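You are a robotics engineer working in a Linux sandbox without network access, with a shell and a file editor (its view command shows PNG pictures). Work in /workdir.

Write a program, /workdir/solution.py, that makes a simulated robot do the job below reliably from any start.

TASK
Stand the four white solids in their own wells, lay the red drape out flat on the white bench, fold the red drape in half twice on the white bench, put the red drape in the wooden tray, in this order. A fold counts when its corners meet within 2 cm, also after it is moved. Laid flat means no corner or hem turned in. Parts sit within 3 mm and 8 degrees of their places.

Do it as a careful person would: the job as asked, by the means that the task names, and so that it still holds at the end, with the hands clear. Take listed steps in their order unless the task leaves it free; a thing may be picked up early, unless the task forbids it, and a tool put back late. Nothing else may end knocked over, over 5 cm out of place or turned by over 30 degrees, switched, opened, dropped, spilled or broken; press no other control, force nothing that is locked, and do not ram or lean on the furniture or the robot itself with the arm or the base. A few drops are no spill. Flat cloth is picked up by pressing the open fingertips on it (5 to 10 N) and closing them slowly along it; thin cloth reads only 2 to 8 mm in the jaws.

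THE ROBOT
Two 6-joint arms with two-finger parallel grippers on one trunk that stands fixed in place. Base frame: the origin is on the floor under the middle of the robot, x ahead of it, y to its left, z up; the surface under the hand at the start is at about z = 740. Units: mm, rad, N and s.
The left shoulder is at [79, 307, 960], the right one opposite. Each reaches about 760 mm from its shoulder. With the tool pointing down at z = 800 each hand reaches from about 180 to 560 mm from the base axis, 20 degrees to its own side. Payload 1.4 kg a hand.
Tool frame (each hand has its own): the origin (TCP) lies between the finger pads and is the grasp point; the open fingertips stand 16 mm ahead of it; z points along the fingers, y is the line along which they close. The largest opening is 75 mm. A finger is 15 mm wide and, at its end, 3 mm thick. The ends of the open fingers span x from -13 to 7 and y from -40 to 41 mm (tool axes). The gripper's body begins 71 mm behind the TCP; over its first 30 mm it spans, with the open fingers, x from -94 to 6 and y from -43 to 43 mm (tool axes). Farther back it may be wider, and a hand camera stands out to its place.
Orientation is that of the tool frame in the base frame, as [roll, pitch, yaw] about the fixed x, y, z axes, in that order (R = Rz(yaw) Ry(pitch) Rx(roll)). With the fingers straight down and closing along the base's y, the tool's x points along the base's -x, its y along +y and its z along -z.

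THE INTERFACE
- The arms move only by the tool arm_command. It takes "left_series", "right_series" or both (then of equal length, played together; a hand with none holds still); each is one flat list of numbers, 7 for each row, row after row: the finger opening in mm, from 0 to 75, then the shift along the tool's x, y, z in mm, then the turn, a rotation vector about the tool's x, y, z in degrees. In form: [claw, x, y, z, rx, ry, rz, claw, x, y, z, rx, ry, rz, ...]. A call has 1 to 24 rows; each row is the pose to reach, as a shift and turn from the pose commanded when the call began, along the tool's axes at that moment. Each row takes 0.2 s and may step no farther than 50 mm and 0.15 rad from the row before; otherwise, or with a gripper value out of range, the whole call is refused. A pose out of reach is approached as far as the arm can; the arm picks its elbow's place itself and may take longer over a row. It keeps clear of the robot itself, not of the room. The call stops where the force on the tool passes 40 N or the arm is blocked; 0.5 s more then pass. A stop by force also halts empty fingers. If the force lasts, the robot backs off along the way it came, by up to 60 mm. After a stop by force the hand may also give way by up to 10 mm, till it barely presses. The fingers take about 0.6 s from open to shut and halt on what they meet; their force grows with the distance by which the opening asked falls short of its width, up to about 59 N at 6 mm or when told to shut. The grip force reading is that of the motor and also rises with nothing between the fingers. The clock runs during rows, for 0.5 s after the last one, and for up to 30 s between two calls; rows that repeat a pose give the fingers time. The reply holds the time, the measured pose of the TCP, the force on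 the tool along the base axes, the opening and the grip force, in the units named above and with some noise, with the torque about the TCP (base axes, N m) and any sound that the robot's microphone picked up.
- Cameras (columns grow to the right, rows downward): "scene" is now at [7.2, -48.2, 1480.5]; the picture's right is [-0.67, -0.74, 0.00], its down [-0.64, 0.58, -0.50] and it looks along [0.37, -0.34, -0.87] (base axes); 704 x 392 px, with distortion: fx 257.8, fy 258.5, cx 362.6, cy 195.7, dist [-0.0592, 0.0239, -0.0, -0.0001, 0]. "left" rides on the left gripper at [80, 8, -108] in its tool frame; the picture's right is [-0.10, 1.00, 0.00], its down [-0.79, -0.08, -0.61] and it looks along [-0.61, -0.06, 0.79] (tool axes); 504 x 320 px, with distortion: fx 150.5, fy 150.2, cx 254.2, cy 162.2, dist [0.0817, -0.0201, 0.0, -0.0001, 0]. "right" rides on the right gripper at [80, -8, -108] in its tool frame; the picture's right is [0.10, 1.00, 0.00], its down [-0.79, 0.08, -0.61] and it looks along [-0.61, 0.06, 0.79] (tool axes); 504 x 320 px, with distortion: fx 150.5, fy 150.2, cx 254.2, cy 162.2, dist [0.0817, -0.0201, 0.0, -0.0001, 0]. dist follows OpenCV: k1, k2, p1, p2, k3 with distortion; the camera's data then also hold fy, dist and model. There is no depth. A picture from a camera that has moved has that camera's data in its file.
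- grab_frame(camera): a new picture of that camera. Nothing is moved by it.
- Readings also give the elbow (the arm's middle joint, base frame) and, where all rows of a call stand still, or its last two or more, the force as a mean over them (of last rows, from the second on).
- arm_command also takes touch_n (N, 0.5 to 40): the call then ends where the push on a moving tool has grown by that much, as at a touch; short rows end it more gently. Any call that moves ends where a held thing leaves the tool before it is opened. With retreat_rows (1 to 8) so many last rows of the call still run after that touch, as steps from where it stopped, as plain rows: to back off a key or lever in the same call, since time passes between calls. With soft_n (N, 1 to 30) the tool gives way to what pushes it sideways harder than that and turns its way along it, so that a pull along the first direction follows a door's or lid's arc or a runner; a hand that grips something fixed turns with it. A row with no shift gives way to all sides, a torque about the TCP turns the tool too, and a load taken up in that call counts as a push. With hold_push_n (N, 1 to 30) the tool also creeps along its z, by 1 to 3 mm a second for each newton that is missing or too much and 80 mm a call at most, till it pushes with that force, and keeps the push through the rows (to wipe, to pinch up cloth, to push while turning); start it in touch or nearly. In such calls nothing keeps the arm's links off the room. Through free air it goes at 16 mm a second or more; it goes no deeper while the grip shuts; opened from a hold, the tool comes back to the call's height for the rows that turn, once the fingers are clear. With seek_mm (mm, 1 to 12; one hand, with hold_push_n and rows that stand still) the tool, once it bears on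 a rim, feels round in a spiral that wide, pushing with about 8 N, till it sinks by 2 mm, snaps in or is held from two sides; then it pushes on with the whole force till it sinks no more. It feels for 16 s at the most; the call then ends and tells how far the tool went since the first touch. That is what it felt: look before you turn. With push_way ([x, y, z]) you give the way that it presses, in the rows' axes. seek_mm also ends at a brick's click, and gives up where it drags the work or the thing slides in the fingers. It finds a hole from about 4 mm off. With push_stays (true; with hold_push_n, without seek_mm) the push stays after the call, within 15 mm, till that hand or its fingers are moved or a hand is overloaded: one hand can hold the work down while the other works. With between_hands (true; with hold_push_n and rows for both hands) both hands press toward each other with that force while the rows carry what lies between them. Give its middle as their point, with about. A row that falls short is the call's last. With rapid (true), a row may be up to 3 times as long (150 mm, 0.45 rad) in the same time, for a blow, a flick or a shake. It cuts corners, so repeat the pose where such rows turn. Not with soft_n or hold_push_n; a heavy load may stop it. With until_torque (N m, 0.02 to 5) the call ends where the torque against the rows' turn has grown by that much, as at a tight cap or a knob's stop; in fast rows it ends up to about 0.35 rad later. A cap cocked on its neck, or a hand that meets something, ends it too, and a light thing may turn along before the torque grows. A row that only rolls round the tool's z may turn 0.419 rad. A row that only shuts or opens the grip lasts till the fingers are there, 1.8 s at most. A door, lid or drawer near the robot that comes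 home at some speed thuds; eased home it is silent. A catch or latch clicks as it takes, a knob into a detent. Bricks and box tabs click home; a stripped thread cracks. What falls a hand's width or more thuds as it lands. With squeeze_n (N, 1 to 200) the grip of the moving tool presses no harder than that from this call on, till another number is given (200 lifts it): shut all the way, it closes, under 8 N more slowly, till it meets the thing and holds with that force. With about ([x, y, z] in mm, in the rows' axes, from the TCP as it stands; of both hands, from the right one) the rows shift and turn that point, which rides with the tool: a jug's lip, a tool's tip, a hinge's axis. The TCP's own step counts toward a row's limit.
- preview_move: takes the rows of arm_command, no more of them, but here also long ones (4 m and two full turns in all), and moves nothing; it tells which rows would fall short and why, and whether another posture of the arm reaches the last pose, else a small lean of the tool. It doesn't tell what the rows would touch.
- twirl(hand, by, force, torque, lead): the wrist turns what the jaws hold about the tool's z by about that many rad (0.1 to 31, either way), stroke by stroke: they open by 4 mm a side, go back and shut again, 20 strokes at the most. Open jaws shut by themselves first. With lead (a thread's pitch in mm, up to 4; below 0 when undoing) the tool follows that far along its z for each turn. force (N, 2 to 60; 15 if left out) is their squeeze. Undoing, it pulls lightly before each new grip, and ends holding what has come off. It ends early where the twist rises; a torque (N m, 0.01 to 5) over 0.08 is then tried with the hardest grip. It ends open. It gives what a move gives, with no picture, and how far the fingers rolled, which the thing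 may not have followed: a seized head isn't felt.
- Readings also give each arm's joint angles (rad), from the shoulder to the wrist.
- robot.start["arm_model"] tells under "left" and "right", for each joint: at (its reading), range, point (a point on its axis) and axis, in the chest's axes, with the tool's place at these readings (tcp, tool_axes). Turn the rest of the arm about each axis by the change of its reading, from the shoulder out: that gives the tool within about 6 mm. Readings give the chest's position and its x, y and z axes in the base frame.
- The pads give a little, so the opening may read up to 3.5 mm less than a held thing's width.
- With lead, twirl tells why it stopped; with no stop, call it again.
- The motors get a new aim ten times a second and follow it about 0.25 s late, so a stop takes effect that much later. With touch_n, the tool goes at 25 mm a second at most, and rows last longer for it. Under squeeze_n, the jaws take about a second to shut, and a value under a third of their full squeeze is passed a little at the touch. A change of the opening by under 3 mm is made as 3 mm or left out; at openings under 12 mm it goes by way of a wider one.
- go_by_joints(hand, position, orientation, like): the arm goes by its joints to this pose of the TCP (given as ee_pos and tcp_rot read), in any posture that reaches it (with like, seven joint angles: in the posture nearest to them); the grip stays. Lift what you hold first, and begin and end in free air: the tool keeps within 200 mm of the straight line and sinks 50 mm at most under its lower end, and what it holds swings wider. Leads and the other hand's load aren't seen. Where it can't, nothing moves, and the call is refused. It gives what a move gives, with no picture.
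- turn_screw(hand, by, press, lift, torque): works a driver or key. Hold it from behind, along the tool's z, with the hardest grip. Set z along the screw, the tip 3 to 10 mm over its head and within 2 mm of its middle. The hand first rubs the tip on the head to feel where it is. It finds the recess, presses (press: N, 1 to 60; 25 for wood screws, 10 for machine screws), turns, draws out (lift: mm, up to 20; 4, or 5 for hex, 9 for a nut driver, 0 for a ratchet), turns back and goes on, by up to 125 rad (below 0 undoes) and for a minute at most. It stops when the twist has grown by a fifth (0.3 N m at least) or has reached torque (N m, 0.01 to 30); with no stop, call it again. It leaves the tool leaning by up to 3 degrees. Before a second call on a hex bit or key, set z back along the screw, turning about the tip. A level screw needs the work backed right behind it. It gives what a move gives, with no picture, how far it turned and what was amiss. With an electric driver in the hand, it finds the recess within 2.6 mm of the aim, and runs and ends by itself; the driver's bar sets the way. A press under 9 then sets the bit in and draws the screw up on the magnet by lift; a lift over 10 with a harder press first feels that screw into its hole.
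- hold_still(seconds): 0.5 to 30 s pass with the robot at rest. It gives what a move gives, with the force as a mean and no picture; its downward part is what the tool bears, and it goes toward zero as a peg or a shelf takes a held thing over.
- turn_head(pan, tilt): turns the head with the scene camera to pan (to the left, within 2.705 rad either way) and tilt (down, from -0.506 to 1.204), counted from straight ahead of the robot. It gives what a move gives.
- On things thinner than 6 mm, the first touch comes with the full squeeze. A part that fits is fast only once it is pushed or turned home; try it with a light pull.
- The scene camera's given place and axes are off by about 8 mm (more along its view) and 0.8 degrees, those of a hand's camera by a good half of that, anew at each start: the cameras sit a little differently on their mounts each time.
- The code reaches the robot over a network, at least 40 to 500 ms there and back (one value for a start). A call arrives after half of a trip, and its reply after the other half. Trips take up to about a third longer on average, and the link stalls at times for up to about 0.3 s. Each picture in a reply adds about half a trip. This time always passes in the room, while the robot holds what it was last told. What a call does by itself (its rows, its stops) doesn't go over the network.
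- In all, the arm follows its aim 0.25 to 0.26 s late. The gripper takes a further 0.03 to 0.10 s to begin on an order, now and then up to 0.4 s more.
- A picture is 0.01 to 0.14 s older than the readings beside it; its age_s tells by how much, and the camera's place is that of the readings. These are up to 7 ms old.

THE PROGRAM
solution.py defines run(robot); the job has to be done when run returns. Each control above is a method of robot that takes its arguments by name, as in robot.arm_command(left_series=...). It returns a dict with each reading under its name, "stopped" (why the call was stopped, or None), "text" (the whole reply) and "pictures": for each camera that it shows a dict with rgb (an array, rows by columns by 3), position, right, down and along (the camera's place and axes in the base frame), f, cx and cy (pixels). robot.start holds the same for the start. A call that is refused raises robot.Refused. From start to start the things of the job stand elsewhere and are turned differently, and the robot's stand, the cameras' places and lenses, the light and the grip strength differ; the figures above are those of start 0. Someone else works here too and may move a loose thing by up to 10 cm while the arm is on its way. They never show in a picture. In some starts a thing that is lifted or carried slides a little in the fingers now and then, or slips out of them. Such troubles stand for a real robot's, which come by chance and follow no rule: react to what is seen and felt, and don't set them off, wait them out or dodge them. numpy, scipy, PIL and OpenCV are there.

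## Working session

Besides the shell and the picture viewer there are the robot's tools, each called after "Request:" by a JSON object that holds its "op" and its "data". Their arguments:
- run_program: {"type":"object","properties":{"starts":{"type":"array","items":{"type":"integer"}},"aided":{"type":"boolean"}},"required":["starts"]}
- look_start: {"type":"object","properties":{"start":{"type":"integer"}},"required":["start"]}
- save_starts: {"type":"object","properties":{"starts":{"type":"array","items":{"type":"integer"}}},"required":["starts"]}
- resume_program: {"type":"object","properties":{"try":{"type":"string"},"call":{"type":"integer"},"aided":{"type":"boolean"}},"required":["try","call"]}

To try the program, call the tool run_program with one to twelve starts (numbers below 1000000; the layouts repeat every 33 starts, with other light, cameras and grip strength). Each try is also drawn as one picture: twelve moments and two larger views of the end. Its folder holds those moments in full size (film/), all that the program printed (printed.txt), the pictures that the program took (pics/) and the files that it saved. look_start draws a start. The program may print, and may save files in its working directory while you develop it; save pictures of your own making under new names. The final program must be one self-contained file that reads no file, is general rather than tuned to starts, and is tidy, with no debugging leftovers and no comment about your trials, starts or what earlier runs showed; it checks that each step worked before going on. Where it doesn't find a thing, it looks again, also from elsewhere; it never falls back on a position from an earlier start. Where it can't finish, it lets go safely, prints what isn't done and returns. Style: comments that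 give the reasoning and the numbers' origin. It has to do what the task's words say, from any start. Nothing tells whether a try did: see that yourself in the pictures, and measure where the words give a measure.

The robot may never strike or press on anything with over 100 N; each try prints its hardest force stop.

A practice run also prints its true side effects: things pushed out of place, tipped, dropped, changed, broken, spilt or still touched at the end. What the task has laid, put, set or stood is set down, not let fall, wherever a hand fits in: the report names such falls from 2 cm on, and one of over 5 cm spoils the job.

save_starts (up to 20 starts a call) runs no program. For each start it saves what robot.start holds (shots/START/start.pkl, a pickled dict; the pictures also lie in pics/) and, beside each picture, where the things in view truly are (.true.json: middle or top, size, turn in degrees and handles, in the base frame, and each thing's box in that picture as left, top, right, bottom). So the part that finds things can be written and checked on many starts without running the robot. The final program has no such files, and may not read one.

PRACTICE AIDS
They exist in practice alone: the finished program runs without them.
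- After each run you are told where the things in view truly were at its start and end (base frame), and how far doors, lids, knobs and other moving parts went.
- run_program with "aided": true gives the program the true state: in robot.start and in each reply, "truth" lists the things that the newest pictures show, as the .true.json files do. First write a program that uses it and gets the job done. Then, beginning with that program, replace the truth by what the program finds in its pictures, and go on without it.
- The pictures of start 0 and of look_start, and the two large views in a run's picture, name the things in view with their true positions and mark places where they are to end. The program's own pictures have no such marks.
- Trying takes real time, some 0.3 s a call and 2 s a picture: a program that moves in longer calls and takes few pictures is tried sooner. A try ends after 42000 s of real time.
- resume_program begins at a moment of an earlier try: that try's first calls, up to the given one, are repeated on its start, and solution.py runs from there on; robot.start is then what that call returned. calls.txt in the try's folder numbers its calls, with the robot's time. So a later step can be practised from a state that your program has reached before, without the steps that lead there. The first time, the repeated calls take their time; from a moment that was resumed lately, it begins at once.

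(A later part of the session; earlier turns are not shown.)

```bash
cd /workdir && cat src/00_head.py src/10_kin.py src/20_motion.py
```

```text
"""Seat four solids in their wells, then spread, fold and stow a drape."""
import copy
import itertools
import re

import cv2
import numpy as np
from scipy.optimize import least_squares
from scipy.spatial.transform import Rotation

BENCH_Z = 740.0
UP = np.array([0.0, 0.0, 1.0])


class Failed(Exception):
    """A step could not be done; the text says why."""


class Stopped(Failed):
    """A move ended before its last row."""


def rx(a):
    c, s = np.cos(a), np.sin(a)
    return np.array([[1, 0, 0], [0, c, -s], [0, s, c]])


def ry(a):
    c, s = np.cos(a), np.sin(a)
    return np.array([[c, 0, s], [0, 1, 0], [-s, 0, c]])


def rz(a):
    c, s = np.cos(a), np.sin(a)
    return np.array([[c, -s, 0], [s, c, 0], [0, 0, 1]])


def turn_matrix(vector):
    return cv2.Rodrigues(np.asarray(vector, float))[0]


def turn_vector(matrix):
    return cv2.Rodrigues(np.asarray(matrix, float))[0].ravel()


def norm(v):
    return np.linalg.norm(v, axis=-1)


def unit(v):
    v = np.asarray(v, float)
    return v / np.maximum(norm(v), 1e-9)[..., None]


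def heading(v):
    return np.arctan2(v[1], v[0])


def level(angle):
    """The level unit vector with that heading."""
    return np.array([np.cos(angle), np.sin(angle), 0.0])


def wrap(angle, period=2 * np.pi):
    return (angle + period / 2) % period - period / 2


def at_height(p, z):
    return np.array([p[0], p[1], z], float)


def first(items):
    return items[0]
# ---------------------------------------------------------------- kinematics
# Link lengths and ranges are those of robot.start["arm_model"] with every
# joint turned back to zero; its fixed third joint is left out.

SIDE = {"left": -1.0, "right": 1.0}
SHOULDER = {hand: np.array([60.0, -300.0 * s, 960.0]) for hand, s in SIDE.items()}
Q_LOW = np.array([-2.583, -1.536, 0.035, -1.536, 0.035, -2.059])
Q_HIGH = np.array([3.019, 2.059, 3.054, 1.536, 3.107, 2.059])
SHOULDER_OUT, UPPER_ARM, WRIST = 20.0, 264.0, 74.0
FOREARM = np.array([-60.0, 0.0, 245.0])
HAND = np.array([44.0, 0.0, 166.3])
ELBOW_STRAIGHT = np.arctan2(-FOREARM[0], FOREARM[2])
TIP = 16.0  # the fingertips stand this far ahead of the TCP
PLATE_CENTRE, PLATE_HALF = np.array([35.0, 0.0, 883.0]), np.array([115.0, 410.0, 12.0])


def chain(hand, q):
    """A point on each joint's axis, the axes, and the tool's place and turn."""
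    s = SIDE[hand]
    R = rz(s * q[0])
    across = R[:, 1]
    shoulder = SHOULDER[hand] + SHOULDER_OUT * R[:, 0]
    R = R @ ry(q[1])
    elbow = shoulder + UPPER_ARM * R[:, 2]
    R = R @ ry(q[2])
    wrist = elbow + R @ FOREARM
    R = R @ ry(q[3])
    knuckle, swing = wrist + WRIST * R[:, 2], s * R[:, 0]
    R = R @ rx(s * (q[4] - np.pi / 2)) @ rz(s * q[5])
    points = np.array([SHOULDER[hand], shoulder, elbow, wrist, knuckle, knuckle])
    axes = np.array([s * UP, across, across, across, swing, s * R[:, 2]])
    return points, axes, knuckle + R @ HAND, R


def forward(hand, q):
    return chain(hand, q)[2:]


def jacobian(hand, q, point=None):
    """How a point of the tool (rows 0-2) and its turn (rows 3-5) follow the joints."""
    points, axes, p, _ = chain(hand, q)
    return np.vstack([np.cross(axes, (p if point is None else point) - points).T, axes.T])


def inverse(hand, p, R):
    """Elbow-up joint angles; for a pose too far out, those of the stretched arm."""
    s = SIDE[hand]
    w = p - R @ HAND - SHOULDER[hand]
    azimuth = heading(w)
    M = rz(-azimuth) @ R
    swing = np.arccos(np.clip(s * M[1, 2], -1, 1))
    pitch = np.arctan2(M[0, 2], M[2, 2]) % (2 * np.pi)
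    roll = s * heading(((ry(pitch) @ rx(s * (swing - np.pi / 2))).T @ M)[:, 0])
    out = np.hypot(w[0], w[1]) - SHOULDER_OUT - WRIST * np.sin(pitch)
    up = w[2] - WRIST * np.cos(pitch)
    fore = np.hypot(FOREARM[0], FOREARM[2])
    cosine = (out ** 2 + up ** 2 - UPPER_ARM ** 2 - fore ** 2) / (2 * UPPER_ARM * fore)
    bend = np.arccos(np.clip(cosine, -1, 1))
    lift = np.arctan2(out, up) - np.arctan2(fore * np.sin(bend), UPPER_ARM + fore * np.cos(bend))
    elbow = bend + ELBOW_STRAIGHT
    return np.array([s * azimuth, lift, elbow, pitch - lift - elbow, swing, roll])


def leeway(q):
    """Radians left to the nearest joint stop, stretched elbow or wrist singularity."""
    return min((q - Q_LOW).min(), (Q_HIGH - q).min(),
               0.5 * (q[2] - ELBOW_STRAIGHT - 0.15), 1.25 - abs(q[4] - np.pi / 2))


def tool_turn(yaw, lean=0.0):
    """Fingers down and closing across the heading yaw, their tips leaning toward it."""
    return rz(yaw) @ ry(np.pi - lean)


def hand_balls(claw):
    """Balls (x, y, z, radius in the tool frame) that cover fingers, body and camera."""
    # Cuts through a finger: z, the x of its sloping edge, half its thickness.
    cuts = [(15, -8, 1), (2, -17, 2), (-12, -26, 3), (-26, -36, 5), (-40, -45, 8), (-58, -58, 11)]
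    balls = [(x, s * (claw / 2 + r), z, r) for z, edge, r in cuts
             for x in np.linspace(edge + r, 6 - r / 2, 3) for s in (-1, 1)]
    balls += [(x, y, -94, 27) for x in (-70, -20) for y in (-20, 20)]
    return np.array(balls + [(42, 0, -132, 28), (88, 0, -118, 26), (-44, 0, -150, 40)], float)


def segment_distance(points, a, b):
    parts = np.clip((points - a) @ (b - a) / ((b - a) @ (b - a)), 0, 1)
    return norm(points - a - parts[..., None] * (b - a))


def body_gap(hand, q, balls):
    """Clearance of a hand from the plate that carries the arms, its own arm and the parked one."""
    points, _, p, R = chain(hand, q)
    centres = np.vstack([p + balls[:, :3] @ R.T, points[3:5]])
    radii = np.append(balls[:, 3], [40, 40])
    gaps = [norm(np.maximum(abs(centres - PLATE_CENTRE) - PLATE_HALF, 0)),
            segment_distance(centres, points[1], points[2]) - 45]
    own, other = SHOULDER[hand], SHOULDER[hand] * [1, -1, 1]
    gaps += [segment_distance(centres, own - 70 * UP, own) - 50,
             segment_distance(centres, other - 70 * UP, other + UPPER_ARM * UP) - 85]
    return (np.min(gaps, 0) - radii).min()
# -------------------------------------------------------------------- motion

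# The joints are springs (N m per rad) with dry friction: each comes to rest
# short of its aim by DEAD_BAND, half the width of its hysteresis loop.
STIFFNESS = np.array([80.0, 80.0, 80.0, 10.0, 10.0, 10.0])
DEAD_BAND = np.radians([0.3, 1.45, 1.0, 0.8, 0.65, 0.55])
# Behind the motor, each link trails by the play of its gear.
GEAR_PLAY = np.radians([0.14, 0.08, 0.04, 0.04, 0.07, 0.08])
JITTER = np.radians(0.15)  # the scatter of where a joint comes to rest
ROW_MM, ROW_RAD, CALL_ROWS = 48.0, 0.145, 24  # just inside arm_command's limits
OPEN = 75.0
OPEN_HAND = hand_balls(OPEN)
DETOURS = sorted(itertools.product(range(0, 121, 20), range(-60, 121, 20)), key=lambda d: np.hypot(*d))
LIFT = 95.0  # how far a hand comes straight down and goes straight up
CLEAR_Z = BENCH_Z + 115  # a hand above this passes over everything on the bench


class Arm:
    """One arm: what it was told, what it reads, and how its readings err."""

    def __init__(self, hand, reading):
        self.hand, self.shoulder = hand, SHOULDER[hand]
        self.ahead = inverse(hand, self.shoulder + [300, 0, -100], tool_turn(0))
        self.set_error(np.zeros(12))
        self.update(reading)
        self.told, self.claw = self.read, OPEN  # the pose that the next rows count from
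        self.forget_aim()

    def forget_aim(self):
        self.drag = np.zeros(6)  # the way that each joint last moved, -1 to 1
        self.aim = self.q        # the true joint angles that are aimed at
        self.push = np.zeros(3)  # the force that the tool is asked to exert
        self.trim = np.zeros(6)  # what settling has added to the command

    def set_error(self, error):
        """Six joint offsets, then a shift and a turn of the whole arm.

        The shift is counted at a tool ahead of the shoulder, where it is least.
        """
        self.error, self.offset, self.turn = error, error[:6], turn_matrix(error[9:])
        read, true = (forward(self.hand, self.ahead + d)[0] for d in (0, self.offset))
        self.shift = read + error[6:9] - self.turn @ true

    def tool(self, q):
        """The true pose of the tool at true joint angles."""
        p, R = forward(self.hand, q)
        return self.turn @ p + self.shift, self.turn @ R

    def joints(self, p, R):
        return inverse(self.hand, (p - self.shift) @ self.turn, self.turn.T @ R)

    def update(self, reading):
        turn = Rotation.from_euler("xyz", reading[self.hand + "_tcp_rot"]).as_matrix()
        self.read = (np.array(reading[self.hand + "_ee_pos"], float), turn)
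        self.width = float(reading[self.hand + "_width"])
        self.force = np.array(reading[self.hand + "_contact_force"], float)

    @property
    def q(self):
        return inverse(self.hand, *self.read) + self.offset - GEAR_PLAY * self.drag

    @property
    def pose(self):
        return self.tool(self.q)

    @property
    def goal(self):
        return self.tool(self.aim)

    def leeway(self, p, R):
        """Like leeway(q), less for a pose out of reach or near the robot itself."""
        q = self.joints(p, R)
        short = norm(self.tool(q)[0] - p) if q[2] <= ELBOW_STRAIGHT else 0.0
        return min(leeway(q) - short / 100, (body_gap(self.hand, q, OPEN_HAND) - 8) / 150)

    def line(self, p, R=None, step=30.0, rows=1, start=None):
        """Joint rows that take the tool along a straight line."""
        p0, R0 = start or self.goal
        turn = turn_vector(R0.T @ (R0 if R is None else R))
        n = int(np.ceil(max(rows, norm(p - p0) / step, norm(turn) * 280 / step)))
        return [self.joints(p0 + t * (p - p0), R0 @ turn_matrix(t * turn))
                for t in np.arange(1, n + 1) / n]

    def swing(self, p, R, floor=CLEAR_Z, step=40.0):
        """Joint rows to a pose: by the joints, but over floor and round the robot itself."""
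        def cleared(q):
            place, turn = self.tool(q)
            lowest = (place[2] + OPEN_HAND[:, :3] @ turn[2] - OPEN_HAND[:, 3]).min()
            place = place + max(0.0, floor - lowest) * UP
            out = level(heading(place - self.shoulder))
            for rise, away in DETOURS:
                if self.leeway(place + rise * UP + away * out, turn) > enough:
                    return self.joints(place + rise * UP + away * out, turn)
            return q

        enough = min(0.08, self.leeway(p, R), self.leeway(*self.goal)) - 0.01
        end = self.joints(p, R)
        knots = np.array([self.aim, *map(cleared, np.linspace(self.aim, end, 25)), end])
        poses = [self.tool(q) for q in knots]
        way = np.cumsum([0] + [max(norm(b[0] - a[0]), 300 * norm(turn_vector(a[1].T @ b[1])), 1e-3)
                               for a, b in zip(poses, poses[1:])])
        stops = np.linspace(0, way[-1], int(np.ceil(way[-1] / step)) + 1)[1:]
        self.trim = np.zeros(6)
        return list(np.array([np.interp(stops, way, k) for k in knots.T]).T)

    def order(self, q, push):
        """The pose to command so that the joints come to q and the tool exerts push."""
        self.drag = np.clip(self.drag + (q - self.aim) / 0.002, -1, 1)
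        self.aim, self.push = q, push
        points, _, p, _ = chain(self.hand, q)
        band = DEAD_BAND.copy()
        # The shoulder's friction grows with its load, so with the wrist's reach.
        band[1] *= 0.55 + 0.45 * norm((points[3] - points[1])[:2]) / 380
        spring = jacobian(self.hand, q)[:3].T @ push / 1000 / STIFFNESS
        told = q - self.offset + self.drag * (band + GEAR_PLAY) + spring + self.trim
        told[2] = max(told[2], ELBOW_STRAIGHT + 0.1)
        return forward(self.hand, np.clip(told, Q_LOW + 0.02, Q_HIGH - 0.02))

    def make_up(self):
        """Add to the command what each joint still lacks, where that is more than its jitter."""
        lack = self.aim - self.q
        matters = abs(lack) > JITTER + GEAR_PLAY
        # A joint that has gone too far must cross its dead band again, and then tends to jump.
        back = matters & (lack * self.drag < 0)
        self.trim += matters * lack - back * np.sign(lack) * 2 * JITTER
        self.drag = np.where(matters, np.sign(lack), self.drag)


def in_short_rows(tracks):
    """The same tracks, with rows put in wherever a step is longer than arm_command takes."""
    rows = {arm: [arm.told] for arm in tracks}
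    for poses in zip(*tracks.values()):
        steps = [(p - old[-1][0], turn_vector(old[-1][1].T @ R), claw)
                 for (p, R, claw), old in zip(poses, rows.values())]
        parts = int(max(max(norm(shift) / ROW_MM, norm(turn) / ROW_RAD) for shift, turn, _ in steps)) + 1
        for (shift, turn, claw), old in zip(steps, rows.values()):
            p, R = old[-1][:2]
            old += [(p + t * shift, R @ turn_matrix(t * turn), claw) for t in np.arange(1, parts + 1) / parts]
    return {arm: old[1:] for arm, old in rows.items()}


class Rig:
    """The robot with its two arms."""

    def __init__(self, robot):
        self.robot = robot
        self.left, self.right = self.arms = [Arm(hand, robot.start) for hand in SIDE]
        self.reply = robot.start

    def note(self, reply):
        self.reply = reply
        for arm in self.arms:
            arm.update(reply)

    def wait(self, seconds):
        self.note(self.robot.hold_still(seconds=seconds))

    def play(self, paths, claw=None, push=(0, 0, 0), rest=2):
        """Run joint rows ({arm: rows}) while the opening and the push ramp to new values.

        The wrists need two rows of rest to catch up.
        """
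        n = max(len(path) for path in paths.values())
        tracks = {arm: [] for arm in paths}
        for arm, path in paths.items():
            claw0, push0 = arm.claw, arm.push
            claw1 = claw0 if claw is None else claw
            knots = np.array([arm.aim] + list(path))
            for t in np.arange(1, n + 1) / n:
                q = np.array([np.interp(t, np.linspace(0, 1, len(knots)), k) for k in knots.T])
                pose = arm.order(q, push0 + t * (np.asarray(push) - push0))
                tracks[arm].append((*pose, claw0 + t * (claw1 - claw0)))
            tracks[arm] += tracks[arm][-1:] * rest
        self.follow(tracks)

    def follow(self, tracks):
        """Command poses ({arm: [(place, turn, opening)]}), call after call.

        A joint that sticks in its dead band can stop a call as blocked, and a
        change in a pinched fold as a lost load; both are worth going on after.
        """
        stops = 0
        while any(tracks.values()):
            tracks = in_short_rows(tracks)
            done = min(CALL_ROWS, *map(len, tracks.values()))
            series = {}
            for arm, track in tracks.items():
                p0, R0 = arm.told
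                series[arm.hand + "_series"] = [
                    float(x) for p, R, claw in track[:done]
                    for x in (np.clip(claw, 0, OPEN), *(R0.T @ (p - p0)), *np.degrees(turn_vector(R0.T @ R)))]
            self.note(self.robot.arm_command(**series))
            short = re.search(".*out of reach.*", self.reply["text"])
            trouble = self.reply["stopped"] or (short and short[0])
            if trouble:
                print("  !", trouble[:150], [a.width for a in tracks])  # dev
                row = re.search(r"row (\d+)", trouble)
                done, stops = min(done, int(row[1])) if row else done, stops + 1
            for arm, track in tracks.items():
                arm.told, arm.claw = track[done - 1][:2], track[done - 1][2]
                if trouble:
                    self.resync(arm)
            if trouble and (stops > 3 or not re.search("blocked|left the", trouble)):
                for arm in tracks:
                    arm.forget_aim()
                raise Stopped(trouble)
            tracks = {arm: track[done - bool(trouble):] for arm, track in tracks.items()}

    def resync(self, arm):
        """Make the commanded pose known again by commanding the present one in the base frame."""
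        p, R = arm.told = arm.read
        try:
            self.note(self.robot.go_by_joints(
                hand=arm.hand, position=p.tolist(),
                orientation=Rotation.from_matrix(R).as_euler("xyz").tolist(),
                like=list(self.reply[arm.hand + "_joint angles"])))
        except self.robot.Refused as refusal:
            print("The commanded pose is taken from the reading:", refusal)

    def move(self, arm, p, R=None, step=30.0, **options):
        self.play({arm: arm.line(p, R, step)}, **options)

    def stay(self, arms, rows, **options):
        """Rows in which only the opening or the push changes."""
        self.play({arm: [arm.aim] * rows for arm in arms}, **options)

    def settle(self, arms, within=2.5, tries=3):
        """Correct the command till the tools read within so many mm of their goals."""
        for _ in range(tries):
            off = [arm for arm in arms if norm(arm.pose[0] - arm.goal[0]) > within]
            if not off:
                return
            for arm in off:
                arm.make_up()
            self.stay(off, 2, rest=0)

    def travel(self, arm, p, R, floor=CLEAR_Z, **options):
        self.play({arm: arm.swing(p, R, floor)}, **options)

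    def let_go(self, arms, claw):
        """Ease the push, open and rise from where the hands truly are."""
        poses = {arm: arm.pose for arm in arms}
        for arm in arms:
            arm.trim = np.zeros(6)
        self.play({arm: arm.line(*pose) for arm, pose in poses.items()}, rest=1)
        self.stay(arms, 3, claw=claw, rest=1)
        self.play({arm: arm.line(p + np.clip(CLEAR_Z + 45 - p[2], 0, LIFT) * UP, step=12)
                   for arm, (p, _) in poses.items()})

    def park(self, arms):
        """Swing arms, folded short, to their own sides, out of the scene camera's way."""
        paths = {}
        for arm in arms:
            yaw = -SIDE[arm.hand] * np.radians(118)
            place = arm.shoulder + 210 * level(yaw) + 20 * UP
            if norm(arm.goal[0] - place) > 30:
                paths[arm] = arm.swing(place, tool_turn(yaw))
        if paths:
            self.play(paths)
```

```bash
cd /workdir && cat src/30_view.py src/35_body.py src/40_calib.py
```

```text
# ------------------------------------------------------------------ pictures

BRIGHTER = np.array([1.0, 1.0, 1.0]) / 3
LESS_WARM = np.array([-1.0, 0.0, 1.0])
# The outline of a finger as its own hand's camera sees it, from the root of
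# the pad over the tip to the back: tool x, y outward from the pad, tool z.
FINGER = np.array([[-43.9, 0.0, -38.0], [-7.6, 0.0, 16.2], [6.5, 0.0, 16.0],
                   [6.5, 1.8, 16.0], [8.5, 5.6, -14.7], [10.6, 17.8, -50.0]])


def sample(image, uv):
    """Bilinear values of an image at pixel places of any shape."""
    grid = uv.reshape(-1, uv.shape[-2], 2).astype(np.float32)
    values = cv2.remap(image, grid, None, cv2.INTER_LINEAR, borderMode=cv2.BORDER_REPLICATE)
    return values.reshape(uv.shape[:-1] + image.shape[2:])


def disc(radius):
    return cv2.getStructuringElement(cv2.MORPH_ELLIPSE, (2 * int(radius) + 1,) * 2)


def fill_hull(mask, uv):
    cv2.fillConvexPoly(mask, cv2.convexHull(np.round(uv * 16).astype(np.int32)), 1, shift=4)


def given_place(picture):
    axes = np.array([picture["right"], picture["down"], picture["along"]], float).T
    return np.array(picture["position"], float), Rotation.from_matrix(axes).as_matrix()


class Camera:
    """A camera, and how far it sits off the place that is given for it."""

    def __init__(self, name, start, arm=None):
        self.name, self.arm = name, arm
        self.error = np.zeros(6)  # shift and turn in its own axes
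        if arm:
            p, R = given_place(start["pictures"][name])
            self.mount = np.array([80.0, -8.0 * SIDE[name], -108.0]), arm.read[1].T @ R
            # Its pictures' places differ from the arm's readings by a constant.
            self.bias = p - arm.read[0] - arm.read[1] @ self.mount[0]

    def set_error(self, error):
        self.error = error

    def corrected(self, p, R):
        return p + R @ self.error[:3], R @ turn_matrix(self.error[3:])


class View:
    """A picture, balanced so that the bench is white, and where it was taken."""

    def __init__(self, camera, picture):
        self.camera, self.given = camera, given_place(picture)
        self.focal = np.float32([picture["f"], picture.get("fy", picture["f"])])
        self.centre = np.float32([picture["cx"], picture["cy"]])
        self.k1, self.k2 = map(float, picture.get("dist", (0, 0))[:2])
        arm = camera.arm
        if arm:
            R = self.given[1] @ camera.mount[1].T
            p = self.given[0] - camera.bias - R @ camera.mount[0]
            self.q = inverse(arm.hand, p, R) - GEAR_PLAY * arm.drag
            self.width = arm.width
        self.locate()

        rgb = cv2.GaussianBlur(np.asarray(picture["rgb"], np.float32), (0, 0), 0.6)
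        pixels = rgb[::4, ::4].reshape(-1, 3)
        pixels = pixels[pixels.max(1) < 250]  # clipped ones have lost their colour cast
        self.colour = rgb / np.median(pixels[pixels.min(1) >= np.percentile(pixels.min(1), 75)], 0)
        self.grey = self.colour.mean(2)
        r, g, b = np.log(cv2.GaussianBlur(self.colour, (0, 0), 0.7) + 0.04).transpose(2, 0, 1)
        # Log colour ratios: the holder and tray are yellower than floor, door and drape.
        self.wood = (r - b > 0.45) & (g - b > 0.22) & (r - g < 0.6)
        self.red = (r - g > 0.4) & (g - b < 0.2) & ~self.wood
        self.blue = b - r > 0.25
        self.white = (abs(r - b) < 0.25) & (r - g < 0.2) & (self.grey > 0.2)
        self.mask_robot()
        self.evidence = {}

    def locate(self):
        """Place the view by the present calibration."""
        arm = self.camera.arm
        if arm:
            p, R = self.tool = arm.tool(self.q + arm.offset)
            shift, turn = self.camera.corrected(*self.camera.mount)
            self.p, self.R = p + R @ shift, R @ turn
        else:
            self.p, self.R = self.camera.corrected(*self.given)

    def mask_robot(self):
        """Set self.open: 1 where neither the own hand nor the robot's plate is in the way."""
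        hidden = np.zeros(self.grey.shape, np.uint8)
        if self.camera.arm:
            finger = np.vstack([FINGER, [[11, 21, -68], [-70, 0, -68], [-70, 21, -68]]]) + [0, self.width / 2, 0]
            body = np.array(list(itertools.product((-94, 10), (-50, 50), (-58, -100))))
            for part in (finger, finger * [1, -1, 1], body):
                fill_hull(hidden, self.project(self.tool[0] + part @ self.tool[1].T))
        else:
            corners = np.array(list(itertools.product((-1, 1), repeat=3)))
            fill_hull(hidden, self.project(PLATE_CENTRE + corners * PLATE_HALF))
        hidden[[0, -1]] = hidden[:, [0, -1]] = 1
        self.open = 1 - cv2.dilate(hidden, disc(3))

    def stretch(self, x):
        r2 = np.minimum(x[..., :1] ** 2 + x[..., 1:] ** 2, 4.0)
        return 1 + r2 * (self.k1 + self.k2 * r2)

    def pixel(self, local):
        x = local[..., :2] / np.maximum(local[..., 2:], 1)
        return x * self.stretch(x) * self.focal + self.centre

    def project(self, points):
        return self.pixel((points - self.p) @ self.R)

    def on_plane(self, uv, z):
        x = bent = (np.asarray(uv, float) - self.centre) / self.focal
        for _ in range(12):
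            x = bent / self.stretch(x)
        ray = np.concatenate([x, np.ones_like(x[..., :1])], -1) @ self.R.T
        return self.p + ray * (z - self.p[2]) / np.minimum(ray[..., 2:], -1e-3)

    def normals(self, points, along, out):
        """Pixels of edge points, and there the picture's normals on the side of out."""
        uv, ahead, beside = self.project(np.array([points, points + along, points + out]))
        normal = unit((ahead - uv)[:, ::-1] * [1, -1])
        return uv, normal * np.where(((beside - uv) * normal).sum(1) < 0, -1, 1)[:, None]

    def seek_edges(self, uv, normal, contrast, reach):
        """Distance along each normal to the best edge within reach pixels, and its strength.

        contrast is the colour change expected along the normal; None takes any.
        """
        steps = np.arange(-reach - 1, reach + 1.01, 0.5)
        profile = sample(self.colour, uv[:, None] + steps[:, None] * normal[:, None])
        slope = profile[:, 2:] - profile[:, :-2]
        slope = norm(slope) / 3 ** 0.5 if contrast is None else slope @ contrast
        before, here, after, steps = slope[:, :-2], slope[:, 1:-1], slope[:, 2:], steps[2:-2]
        peaks = np.where((here >= before) & (here >= after), here, 0)
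        best = np.arange(len(uv)), np.argmax(peaks * np.exp(-(steps / reach) ** 2), 1)
        lean = (after - before)[best] / np.maximum((2 * here - before - after)[best], 1e-6)
        return steps[best[1]] + 0.25 * np.clip(lean, -1, 1), peaks[best]
# -------------------------------------------------------------- rigid things

def polygon(sides, across):
    """Corners of a regular polygon; a hexagon has two on its x axis, a square none."""
    angles = 2 * np.pi * (np.arange(sides) + (0.5 if sides == 4 else 0.0)) / sides
    return np.array([level(a) for a in angles]) * across / 2 / np.cos(np.pi / sides)


def rim(corners, count):
    """About count points round a level polygon, with its direction and outward normal there."""
    each = int(np.ceil(count / len(corners)))
    sides = np.roll(corners, -1, 0) - corners
    parts = 0.05 + 0.9 * (np.arange(each) + 0.5) / each
    points = (corners[:, None] + parts[:, None] * sides[:, None]).reshape(-1, 3)
    along = np.repeat(unit(sides), each, 0)
    return np.array([points, along, np.cross(along, UP)])


class Prism:
    """A prism round its own z axis, with its middle at p and turned by R."""

    def __init__(self, name, sides, across, height, top=0.0, detail=24, length=None):
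        self.name, self.sides, self.across, self.height = name, sides, across, height
        self.round = sides > 6
        self.rest_z = BENCH_Z + top - height / 2
        self.p, self.R = self.rest_z * UP, np.eye(3)
        outline = polygon(sides, across) * [1, (length or across) / across, 1]
        self.corners = np.vstack([outline + s * height / 2 * UP for s in (1, -1)])
        middles, _, self.faces = rim(outline, sides)
        self.depths = norm(middles)
        # Edge points, each with its direction and the normals of the faces that meet there.
        table = [(p + s * height / 2 * UP, along, out, s * UP)
                 for s in (1, -1) for p, along, out in zip(*rim(outline, detail))]
        rims = len(table)
        table += [(corner + t * height * UP, UP, self.faces[i], self.faces[i - 1])
                  for i, corner in enumerate(outline) for t in (-0.36, -0.12, 0.12, 0.36)]
        self.table = np.array(table).transpose(1, 0, 2)
        self.sharp = (np.arange(len(table)) < rims) | (not self.round)

    def at(self, p, R=None):
        """A copy in another pose."""
        other = copy.copy(self)
        other.p, other.R = np.asarray(p, float), self.R if R is None else R
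        return other

    def place(self, points):
        return self.p + points @ self.R.T

    def within(self, p, R):
        """This pose counted in a frame; carried_by undoes it."""
        return self.at((self.p - p) @ R, R.T @ self.R)

    def carried_by(self, p, R):
        return self.at(p + R @ self.p, R @ self.R)

    def carrier(self, goal):
        """The pose of the frame that carries this to goal."""
        R = goal.R @ self.R.T
        return goal.p - R @ self.p, R

    def raised(self, height):
        return self.at(self.p + height * UP)

    @property
    def yaw(self):
        return heading(self.R[:, 0])

    def twins(self):
        """The poses that look the same, but for those with the z axis pointing down."""
        turns = [self.R @ rx(flip) @ rz(2 * np.pi * k / self.sides)
                 for flip in (0, np.pi) for k in range(self.sides)]
        return [self.at(self.p, R) for R in turns if R[2, 2] > -0.5]

    def edges(self, eye, outline_only=False):
        """Points, directions and outward sides, in own axes, of the edges seen from eye."""
        points, along, one, other = self.table
        sight = (eye - self.p) @ self.R - points
        a, b = (sight * one).sum(1) > 0, (sight * other).sum(1) > 0
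        seen = (a != b) | (a & self.sharp & (not outline_only))
        return np.array([points, along, one + other])[:, seen]

    def gap(self, points):
        """About how far points lie outside, below zero inside."""
        local = (points - self.p) @ self.R
        side = (local @ self.faces.T - self.depths).max(-1)
        end = abs(local[..., 2]) - self.height / 2
        return np.where((side > 0) & (end > 0), np.hypot(side, end), np.maximum(side, end))

    def hides(self, eye, points):
        """Whether this stands between eye and each of the points."""
        normals = np.vstack([self.faces, UP, -UP]) @ self.R.T
        depths = np.append(self.depths, [self.height / 2] * 2) + 1
        # The line of sight is inside from the last face that it enters to the first that it leaves.
        before, after = (eye - self.p) @ normals.T - depths, (points - self.p) @ normals.T - depths
        crossing = before / np.where(before == after, 1e-9, before - after)
        enters = np.where(before >= after, crossing, 0).max(-1)
        return np.maximum(enters, 0) < np.where(before < after, crossing, 1).min(-1)


class Ball(Prism):
    def __init__(self, name, across):
        super().__init__(name, 32, across, across)
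        self.corners = np.vstack([polygon(12, 0.966 * across * np.cos(a)) + across / 2 * np.sin(a) * UP
                                  for a in np.linspace(-np.pi / 2, np.pi / 2, 7)])

    def twins(self):
        return [self.at(self.p, rz(yaw) @ ry(-lean)) for yaw in np.radians(np.arange(0, 360, 15))
                for lean in np.radians(np.arange(-40, 56, 8))]

    def edges(self, eye, outline_only=False):
        sight = (eye - self.p) @ self.R
        axis, sine = unit(sight), min(self.across / 2 / norm(sight), 0.9)
        side = unit(np.cross(axis, np.eye(3)[np.argmin(abs(axis))]))
        out = self.faces[:, :2] @ [side, np.cross(axis, side)]
        points = self.across / 2 * (sine * axis + np.sqrt(1 - sine ** 2) * out)
        return np.array([points, np.cross(axis, out), out])

    def gap(self, points):
        return norm(points - self.p) - self.across / 2

    def hides(self, eye, points):
        sight = points - eye
        nearest = np.clip(sight @ (self.p - eye) / (sight ** 2).sum(-1), 0, 1)
        return self.gap(eye + nearest[:, None] * sight) < 1


# Sizes of the things, as measured. The wells are given by their place in the
# holder's own axes and their outline; all but the ball's leave 1 mm a side.
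CUBE, HEXAGON = Prism("cube", 4, 44.0, 44.0), Prism("six-sided prism", 6, 44.0, 62.0)
CYLINDER, BALL = Prism("cylinder", 24, 48.0, 70.0), Ball("ball", 48.0)
HOLDER = Prism("holder", 4, 149.0, 20.0, top=24.0, detail=64)
TRAY = Prism("tray", 4, 277.0, 24.0, top=28.0, detail=96)
BOARD = Prism("board", 4, 155.0, 8.0, top=8.0)
BENCH = Prism("bench", 4, 680.0, 0.1, detail=160, length=1180.0)  # its x points to the wall
WELLS = {name: (np.array([x, y, HOLDER.height / 2]), polygon(sides, across))
         for name, x, y, sides, across in [
             (CUBE.name, -38, -38, 4, 46.0), (HEXAGON.name, 38, 38, 6, 46.0),
             (CYLINDER.name, -38, 38, 24, 50.0), (BALL.name, 38, -38, 24, 34.0)]}
WELL_RIMS = np.hstack([rim(centre + outline, 24) for centre, outline in WELLS.values()])

# Maps of the bench from above cover this patch of the base frame.
MAP_STEP = 3.0
MAP = np.stack(np.meshgrid(np.arange(-180, 960, MAP_STEP), np.arange(-840, 900, MAP_STEP), [0.0],
                           indexing="ij"), -1)[:, :, 0].astype(np.float32)


def from_above(view, image, z):
    """An image as a map of the plane at height z; zero where that isn't seen."""
    return sample(np.float32(image) * view.open, view.project(MAP + np.float32(z * UP)))


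def find_square(shape, inside, around):
    """Where a square covers the most of one map and the band round it the most of another.

    Gives the shape standing there and the mean of the first map over it.
    """
    best = -np.inf, None, 0.0
    span = np.arange(-0.75 * shape.across - 30, 0.75 * shape.across + 31, MAP_STEP)
    span -= span[len(span) // 2]
    grid = np.stack(np.meshgrid(span, span, indexing="ij"), -1)
    for yaw in np.radians(np.arange(0, 90, 4)):
        beyond = abs(grid @ rz(yaw)[:2, :2]).max(-1) - shape.across / 2
        square = np.float32(beyond < 0)
        cover = cv2.filter2D(inside, -1, square)
        score = cover + cv2.filter2D(around, -1, np.float32(abs(beyond - 13) < 9))
        cell = np.unravel_index(score.argmax(), score.shape)
        if score[cell] > best[0]:
            found = shape.at(at_height(MAP[cell], shape.p[2]), rz(yaw))
            best = score[cell], found, cover[cell] / square.sum()
    return best[1:]


def well_contrast(holder, views):
    """How much darker the views are just inside the wells' rims than outside."""
    points, _, out = WELL_RIMS
    total = 0.0
    for view in views:
        uv = view.project(holder.place(np.array([points + 2.5 * out, points - 2.5 * out])))
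        outside, inside = np.log(sample(view.grey, uv) + 0.02)
        seen = sample(np.float32(view.open & view.wood), uv).min(0)
        total += (np.clip(outside - inside, -0.3, 0.3) * seen).sum()
    return total


def with_wells_turned_right(holder, views):
    """The holder's outline is the same every quarter turn; its wells aren't."""
    turned = [holder.at(holder.p, holder.R @ rz(k * np.pi / 2)) for k in range(4)]
    return max(turned, key=lambda h: well_contrast(h, views))
# --------------------------------------------------------------- calibration
# The joints read up to 3 degrees off and the cameras sit off their mounts.
# Both are solved for together from the edges of the holder, the tray and the
# fingers, seen from several sides. The spreads are those of the specification.

ARM_SPREAD = np.array([*np.radians([0.4, 0.6, 0.5, 2.5, 2.0, 2.0]), 4, 3, 6, *np.radians([0.3, 0.6, 0.1])])
HAND_CAMERA_SPREAD = np.array([3.0, 3.0, 5.0, *np.radians([0.4] * 3)])
SCENE_CAMERA_SPREAD = np.array([5.0, 5.0, 9.0, *np.radians([0.7] * 3)])
PLACE_SPREAD = np.array([30.0, 30.0, 0.3])  # of a thing's x, y and yaw before it is fitted


class Match:
    """Edge points of a thing (of the fingers, for None) paired with edges in a view."""

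    def __init__(self, view, thing, edges, contrast, reach, shift=0.0):
        self.view, self.thing = view, thing
        p, R = (thing.p, thing.R) if thing else view.tool
        points, along, out = edges @ R.T
        uv, normal = view.normals(p + points, along, out)
        uv += shift
        distance, strength = view.seek_edges(uv, normal, contrast, reach)
        found = uv + distance[:, None] * normal
        if thing is None:
            good = sample(view.grey, found - 2.5 * normal) < 0.42
        else:
            good = sample(view.open, found) > 0
            if contrast is LESS_WARM:
                good &= sample(np.uint8(view.wood), found - 2.5 * normal) > 0
                good &= sample(np.uint8(view.wood | view.red), found + 3.5 * normal) == 0
            else:
                good &= sample(np.uint8(view.wood), found) > 0
        good &= strength > 0.02
        self.points, self.found, self.normal = edges[0][good], found[good], normal[good]

    def misses(self):
        """Pixels from each point to its edge."""
        p, R = (self.thing.p, self.thing.R) if self.thing else self.view.tool
        return ((self.view.project(p + self.points @ R.T) - self.found) * self.normal).sum(1)


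def finger_edges(width):
    rows = []
    for i, count, out in ((0, 10, -1), (1, 2, -1), (3, 4, 1), (4, 10, 1)):
        side = FINGER[i + 1] - FINGER[i]
        rows += [(FINGER[i] + t * side + [0, width / 2, 0], unit(side), (0, out, 0))
                 for t in (np.arange(count) + 0.7) / (count + 0.4)]
    edges = np.array(rows).transpose(1, 0, 2)
    return np.hstack([edges, edges * [1, -1, 1]])


def wood_matches(view, thing, reach, shift=0.0):
    """Matches of a wooden thing's outline and, once it is nearly in place, of its wells."""
    matches = [Match(view, thing, thing.edges(view.p, True), LESS_WARM, reach, shift)]
    if thing.name == HOLDER.name and reach <= 3:
        matches.append(Match(view, thing, WELL_RIMS, BRIGHTER, reach, shift))
    return matches


def outline_shift(view, thing, span=30):
    """The shift in pixels that lays a wooden thing's outline on the wood in a view."""
    points, along, out = thing.edges(view.p, True) @ thing.R.T
    uv, normal = view.normals(thing.p + points, along, out)
    shifts = np.mgrid[-span:span + 1:1.5, -span:span + 1:1.5].reshape(2, -1).T
    wood = cv2.GaussianBlur(np.float32(view.wood), (0, 0), 1.5)
    other = cv2.GaussianBlur(np.float32(view.open & ~view.wood & ~view.red), (0, 0), 1.5)
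    moved = uv + shifts[:, None]
    score = (sample(wood, moved - 3 * normal) * sample(other, moved + 3 * normal)).mean(1)
    return shifts[np.argmax(score - 0.002 * norm(shifts))]


def adjust(matches, things, cameras, noise):
    """Fit the things' places and the errors of the cameras and their arms to the matches."""
    origins = [(thing.p, thing.R) for thing in things]
    unknowns = [(c, HAND_CAMERA_SPREAD if c.arm else SCENE_CAMERA_SPREAD) for c in cameras]
    unknowns += [(c.arm, ARM_SPREAD) for c in cameras if c.arm]
    cuts = np.cumsum([3 * len(things)] + [len(spread) for _, spread in unknowns])
    views = {match.view for match in matches if match.view.camera in cameras}
    # The points of one match share their errors: together they count as 12 at most.
    weights = np.concatenate([np.full(len(m.points), min(1, (12 / max(len(m.points), 1)) ** 0.5))
                              for m in matches])

    def residuals(x):
        places, *errors = np.split(x, cuts)
        for (owner, spread), error in zip(unknowns, errors):
            owner.set_error(error * spread)
        for thing, (p, R), (dx, dy, turn) in zip(things, origins, places.reshape(-1, 3) * PLACE_SPREAD):
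            thing.p, thing.R = p + [dx, dy, 0], R @ rz(turn)
        for view in views:
            view.locate()
        misses = np.concatenate([match.misses() for match in matches]) / noise
        return np.concatenate([weights * np.sign(misses) * np.sqrt(2 * np.log1p(misses ** 2 / 2)), x])

    start = np.concatenate([np.zeros(cuts[0])] + [owner.error / spread for owner, spread in unknowns])
    residuals(least_squares(residuals, start, ftol=1e-3).x)


def calibrate(views, things):
    """Solve for the errors of all cameras and arms and for the places of the wooden things."""
    cameras = list({view.camera.name: view.camera for view in views}.values())
    hand_views = [view for view in views if view.camera.arm]

    def fingers(reach):
        return [Match(view, None, finger_edges(min(view.width, OPEN)), BRIGHTER, reach)
                for view in hand_views]

    for reach in (16, 8, 4):
        adjust(fingers(reach), [], cameras, reach / 6)
    near = [(view, thing) for view in views for thing in things
            if not view.camera.arm or norm(thing.p - view.p) < 520]
    for reach in (5, 6, 4, 3, 2, 2):
        matches = fingers(3)
        for view, thing in near:
            shift = outline_shift(view, thing) if reach == 5 and view.camera.arm else 0.0
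            matches += wood_matches(view, thing, reach, shift)
        matches = [match for match in matches if len(match.points) >= 15]
        adjust(matches, things, cameras, 6.0 if reach == 5 else reach / 5)
    return matches
```

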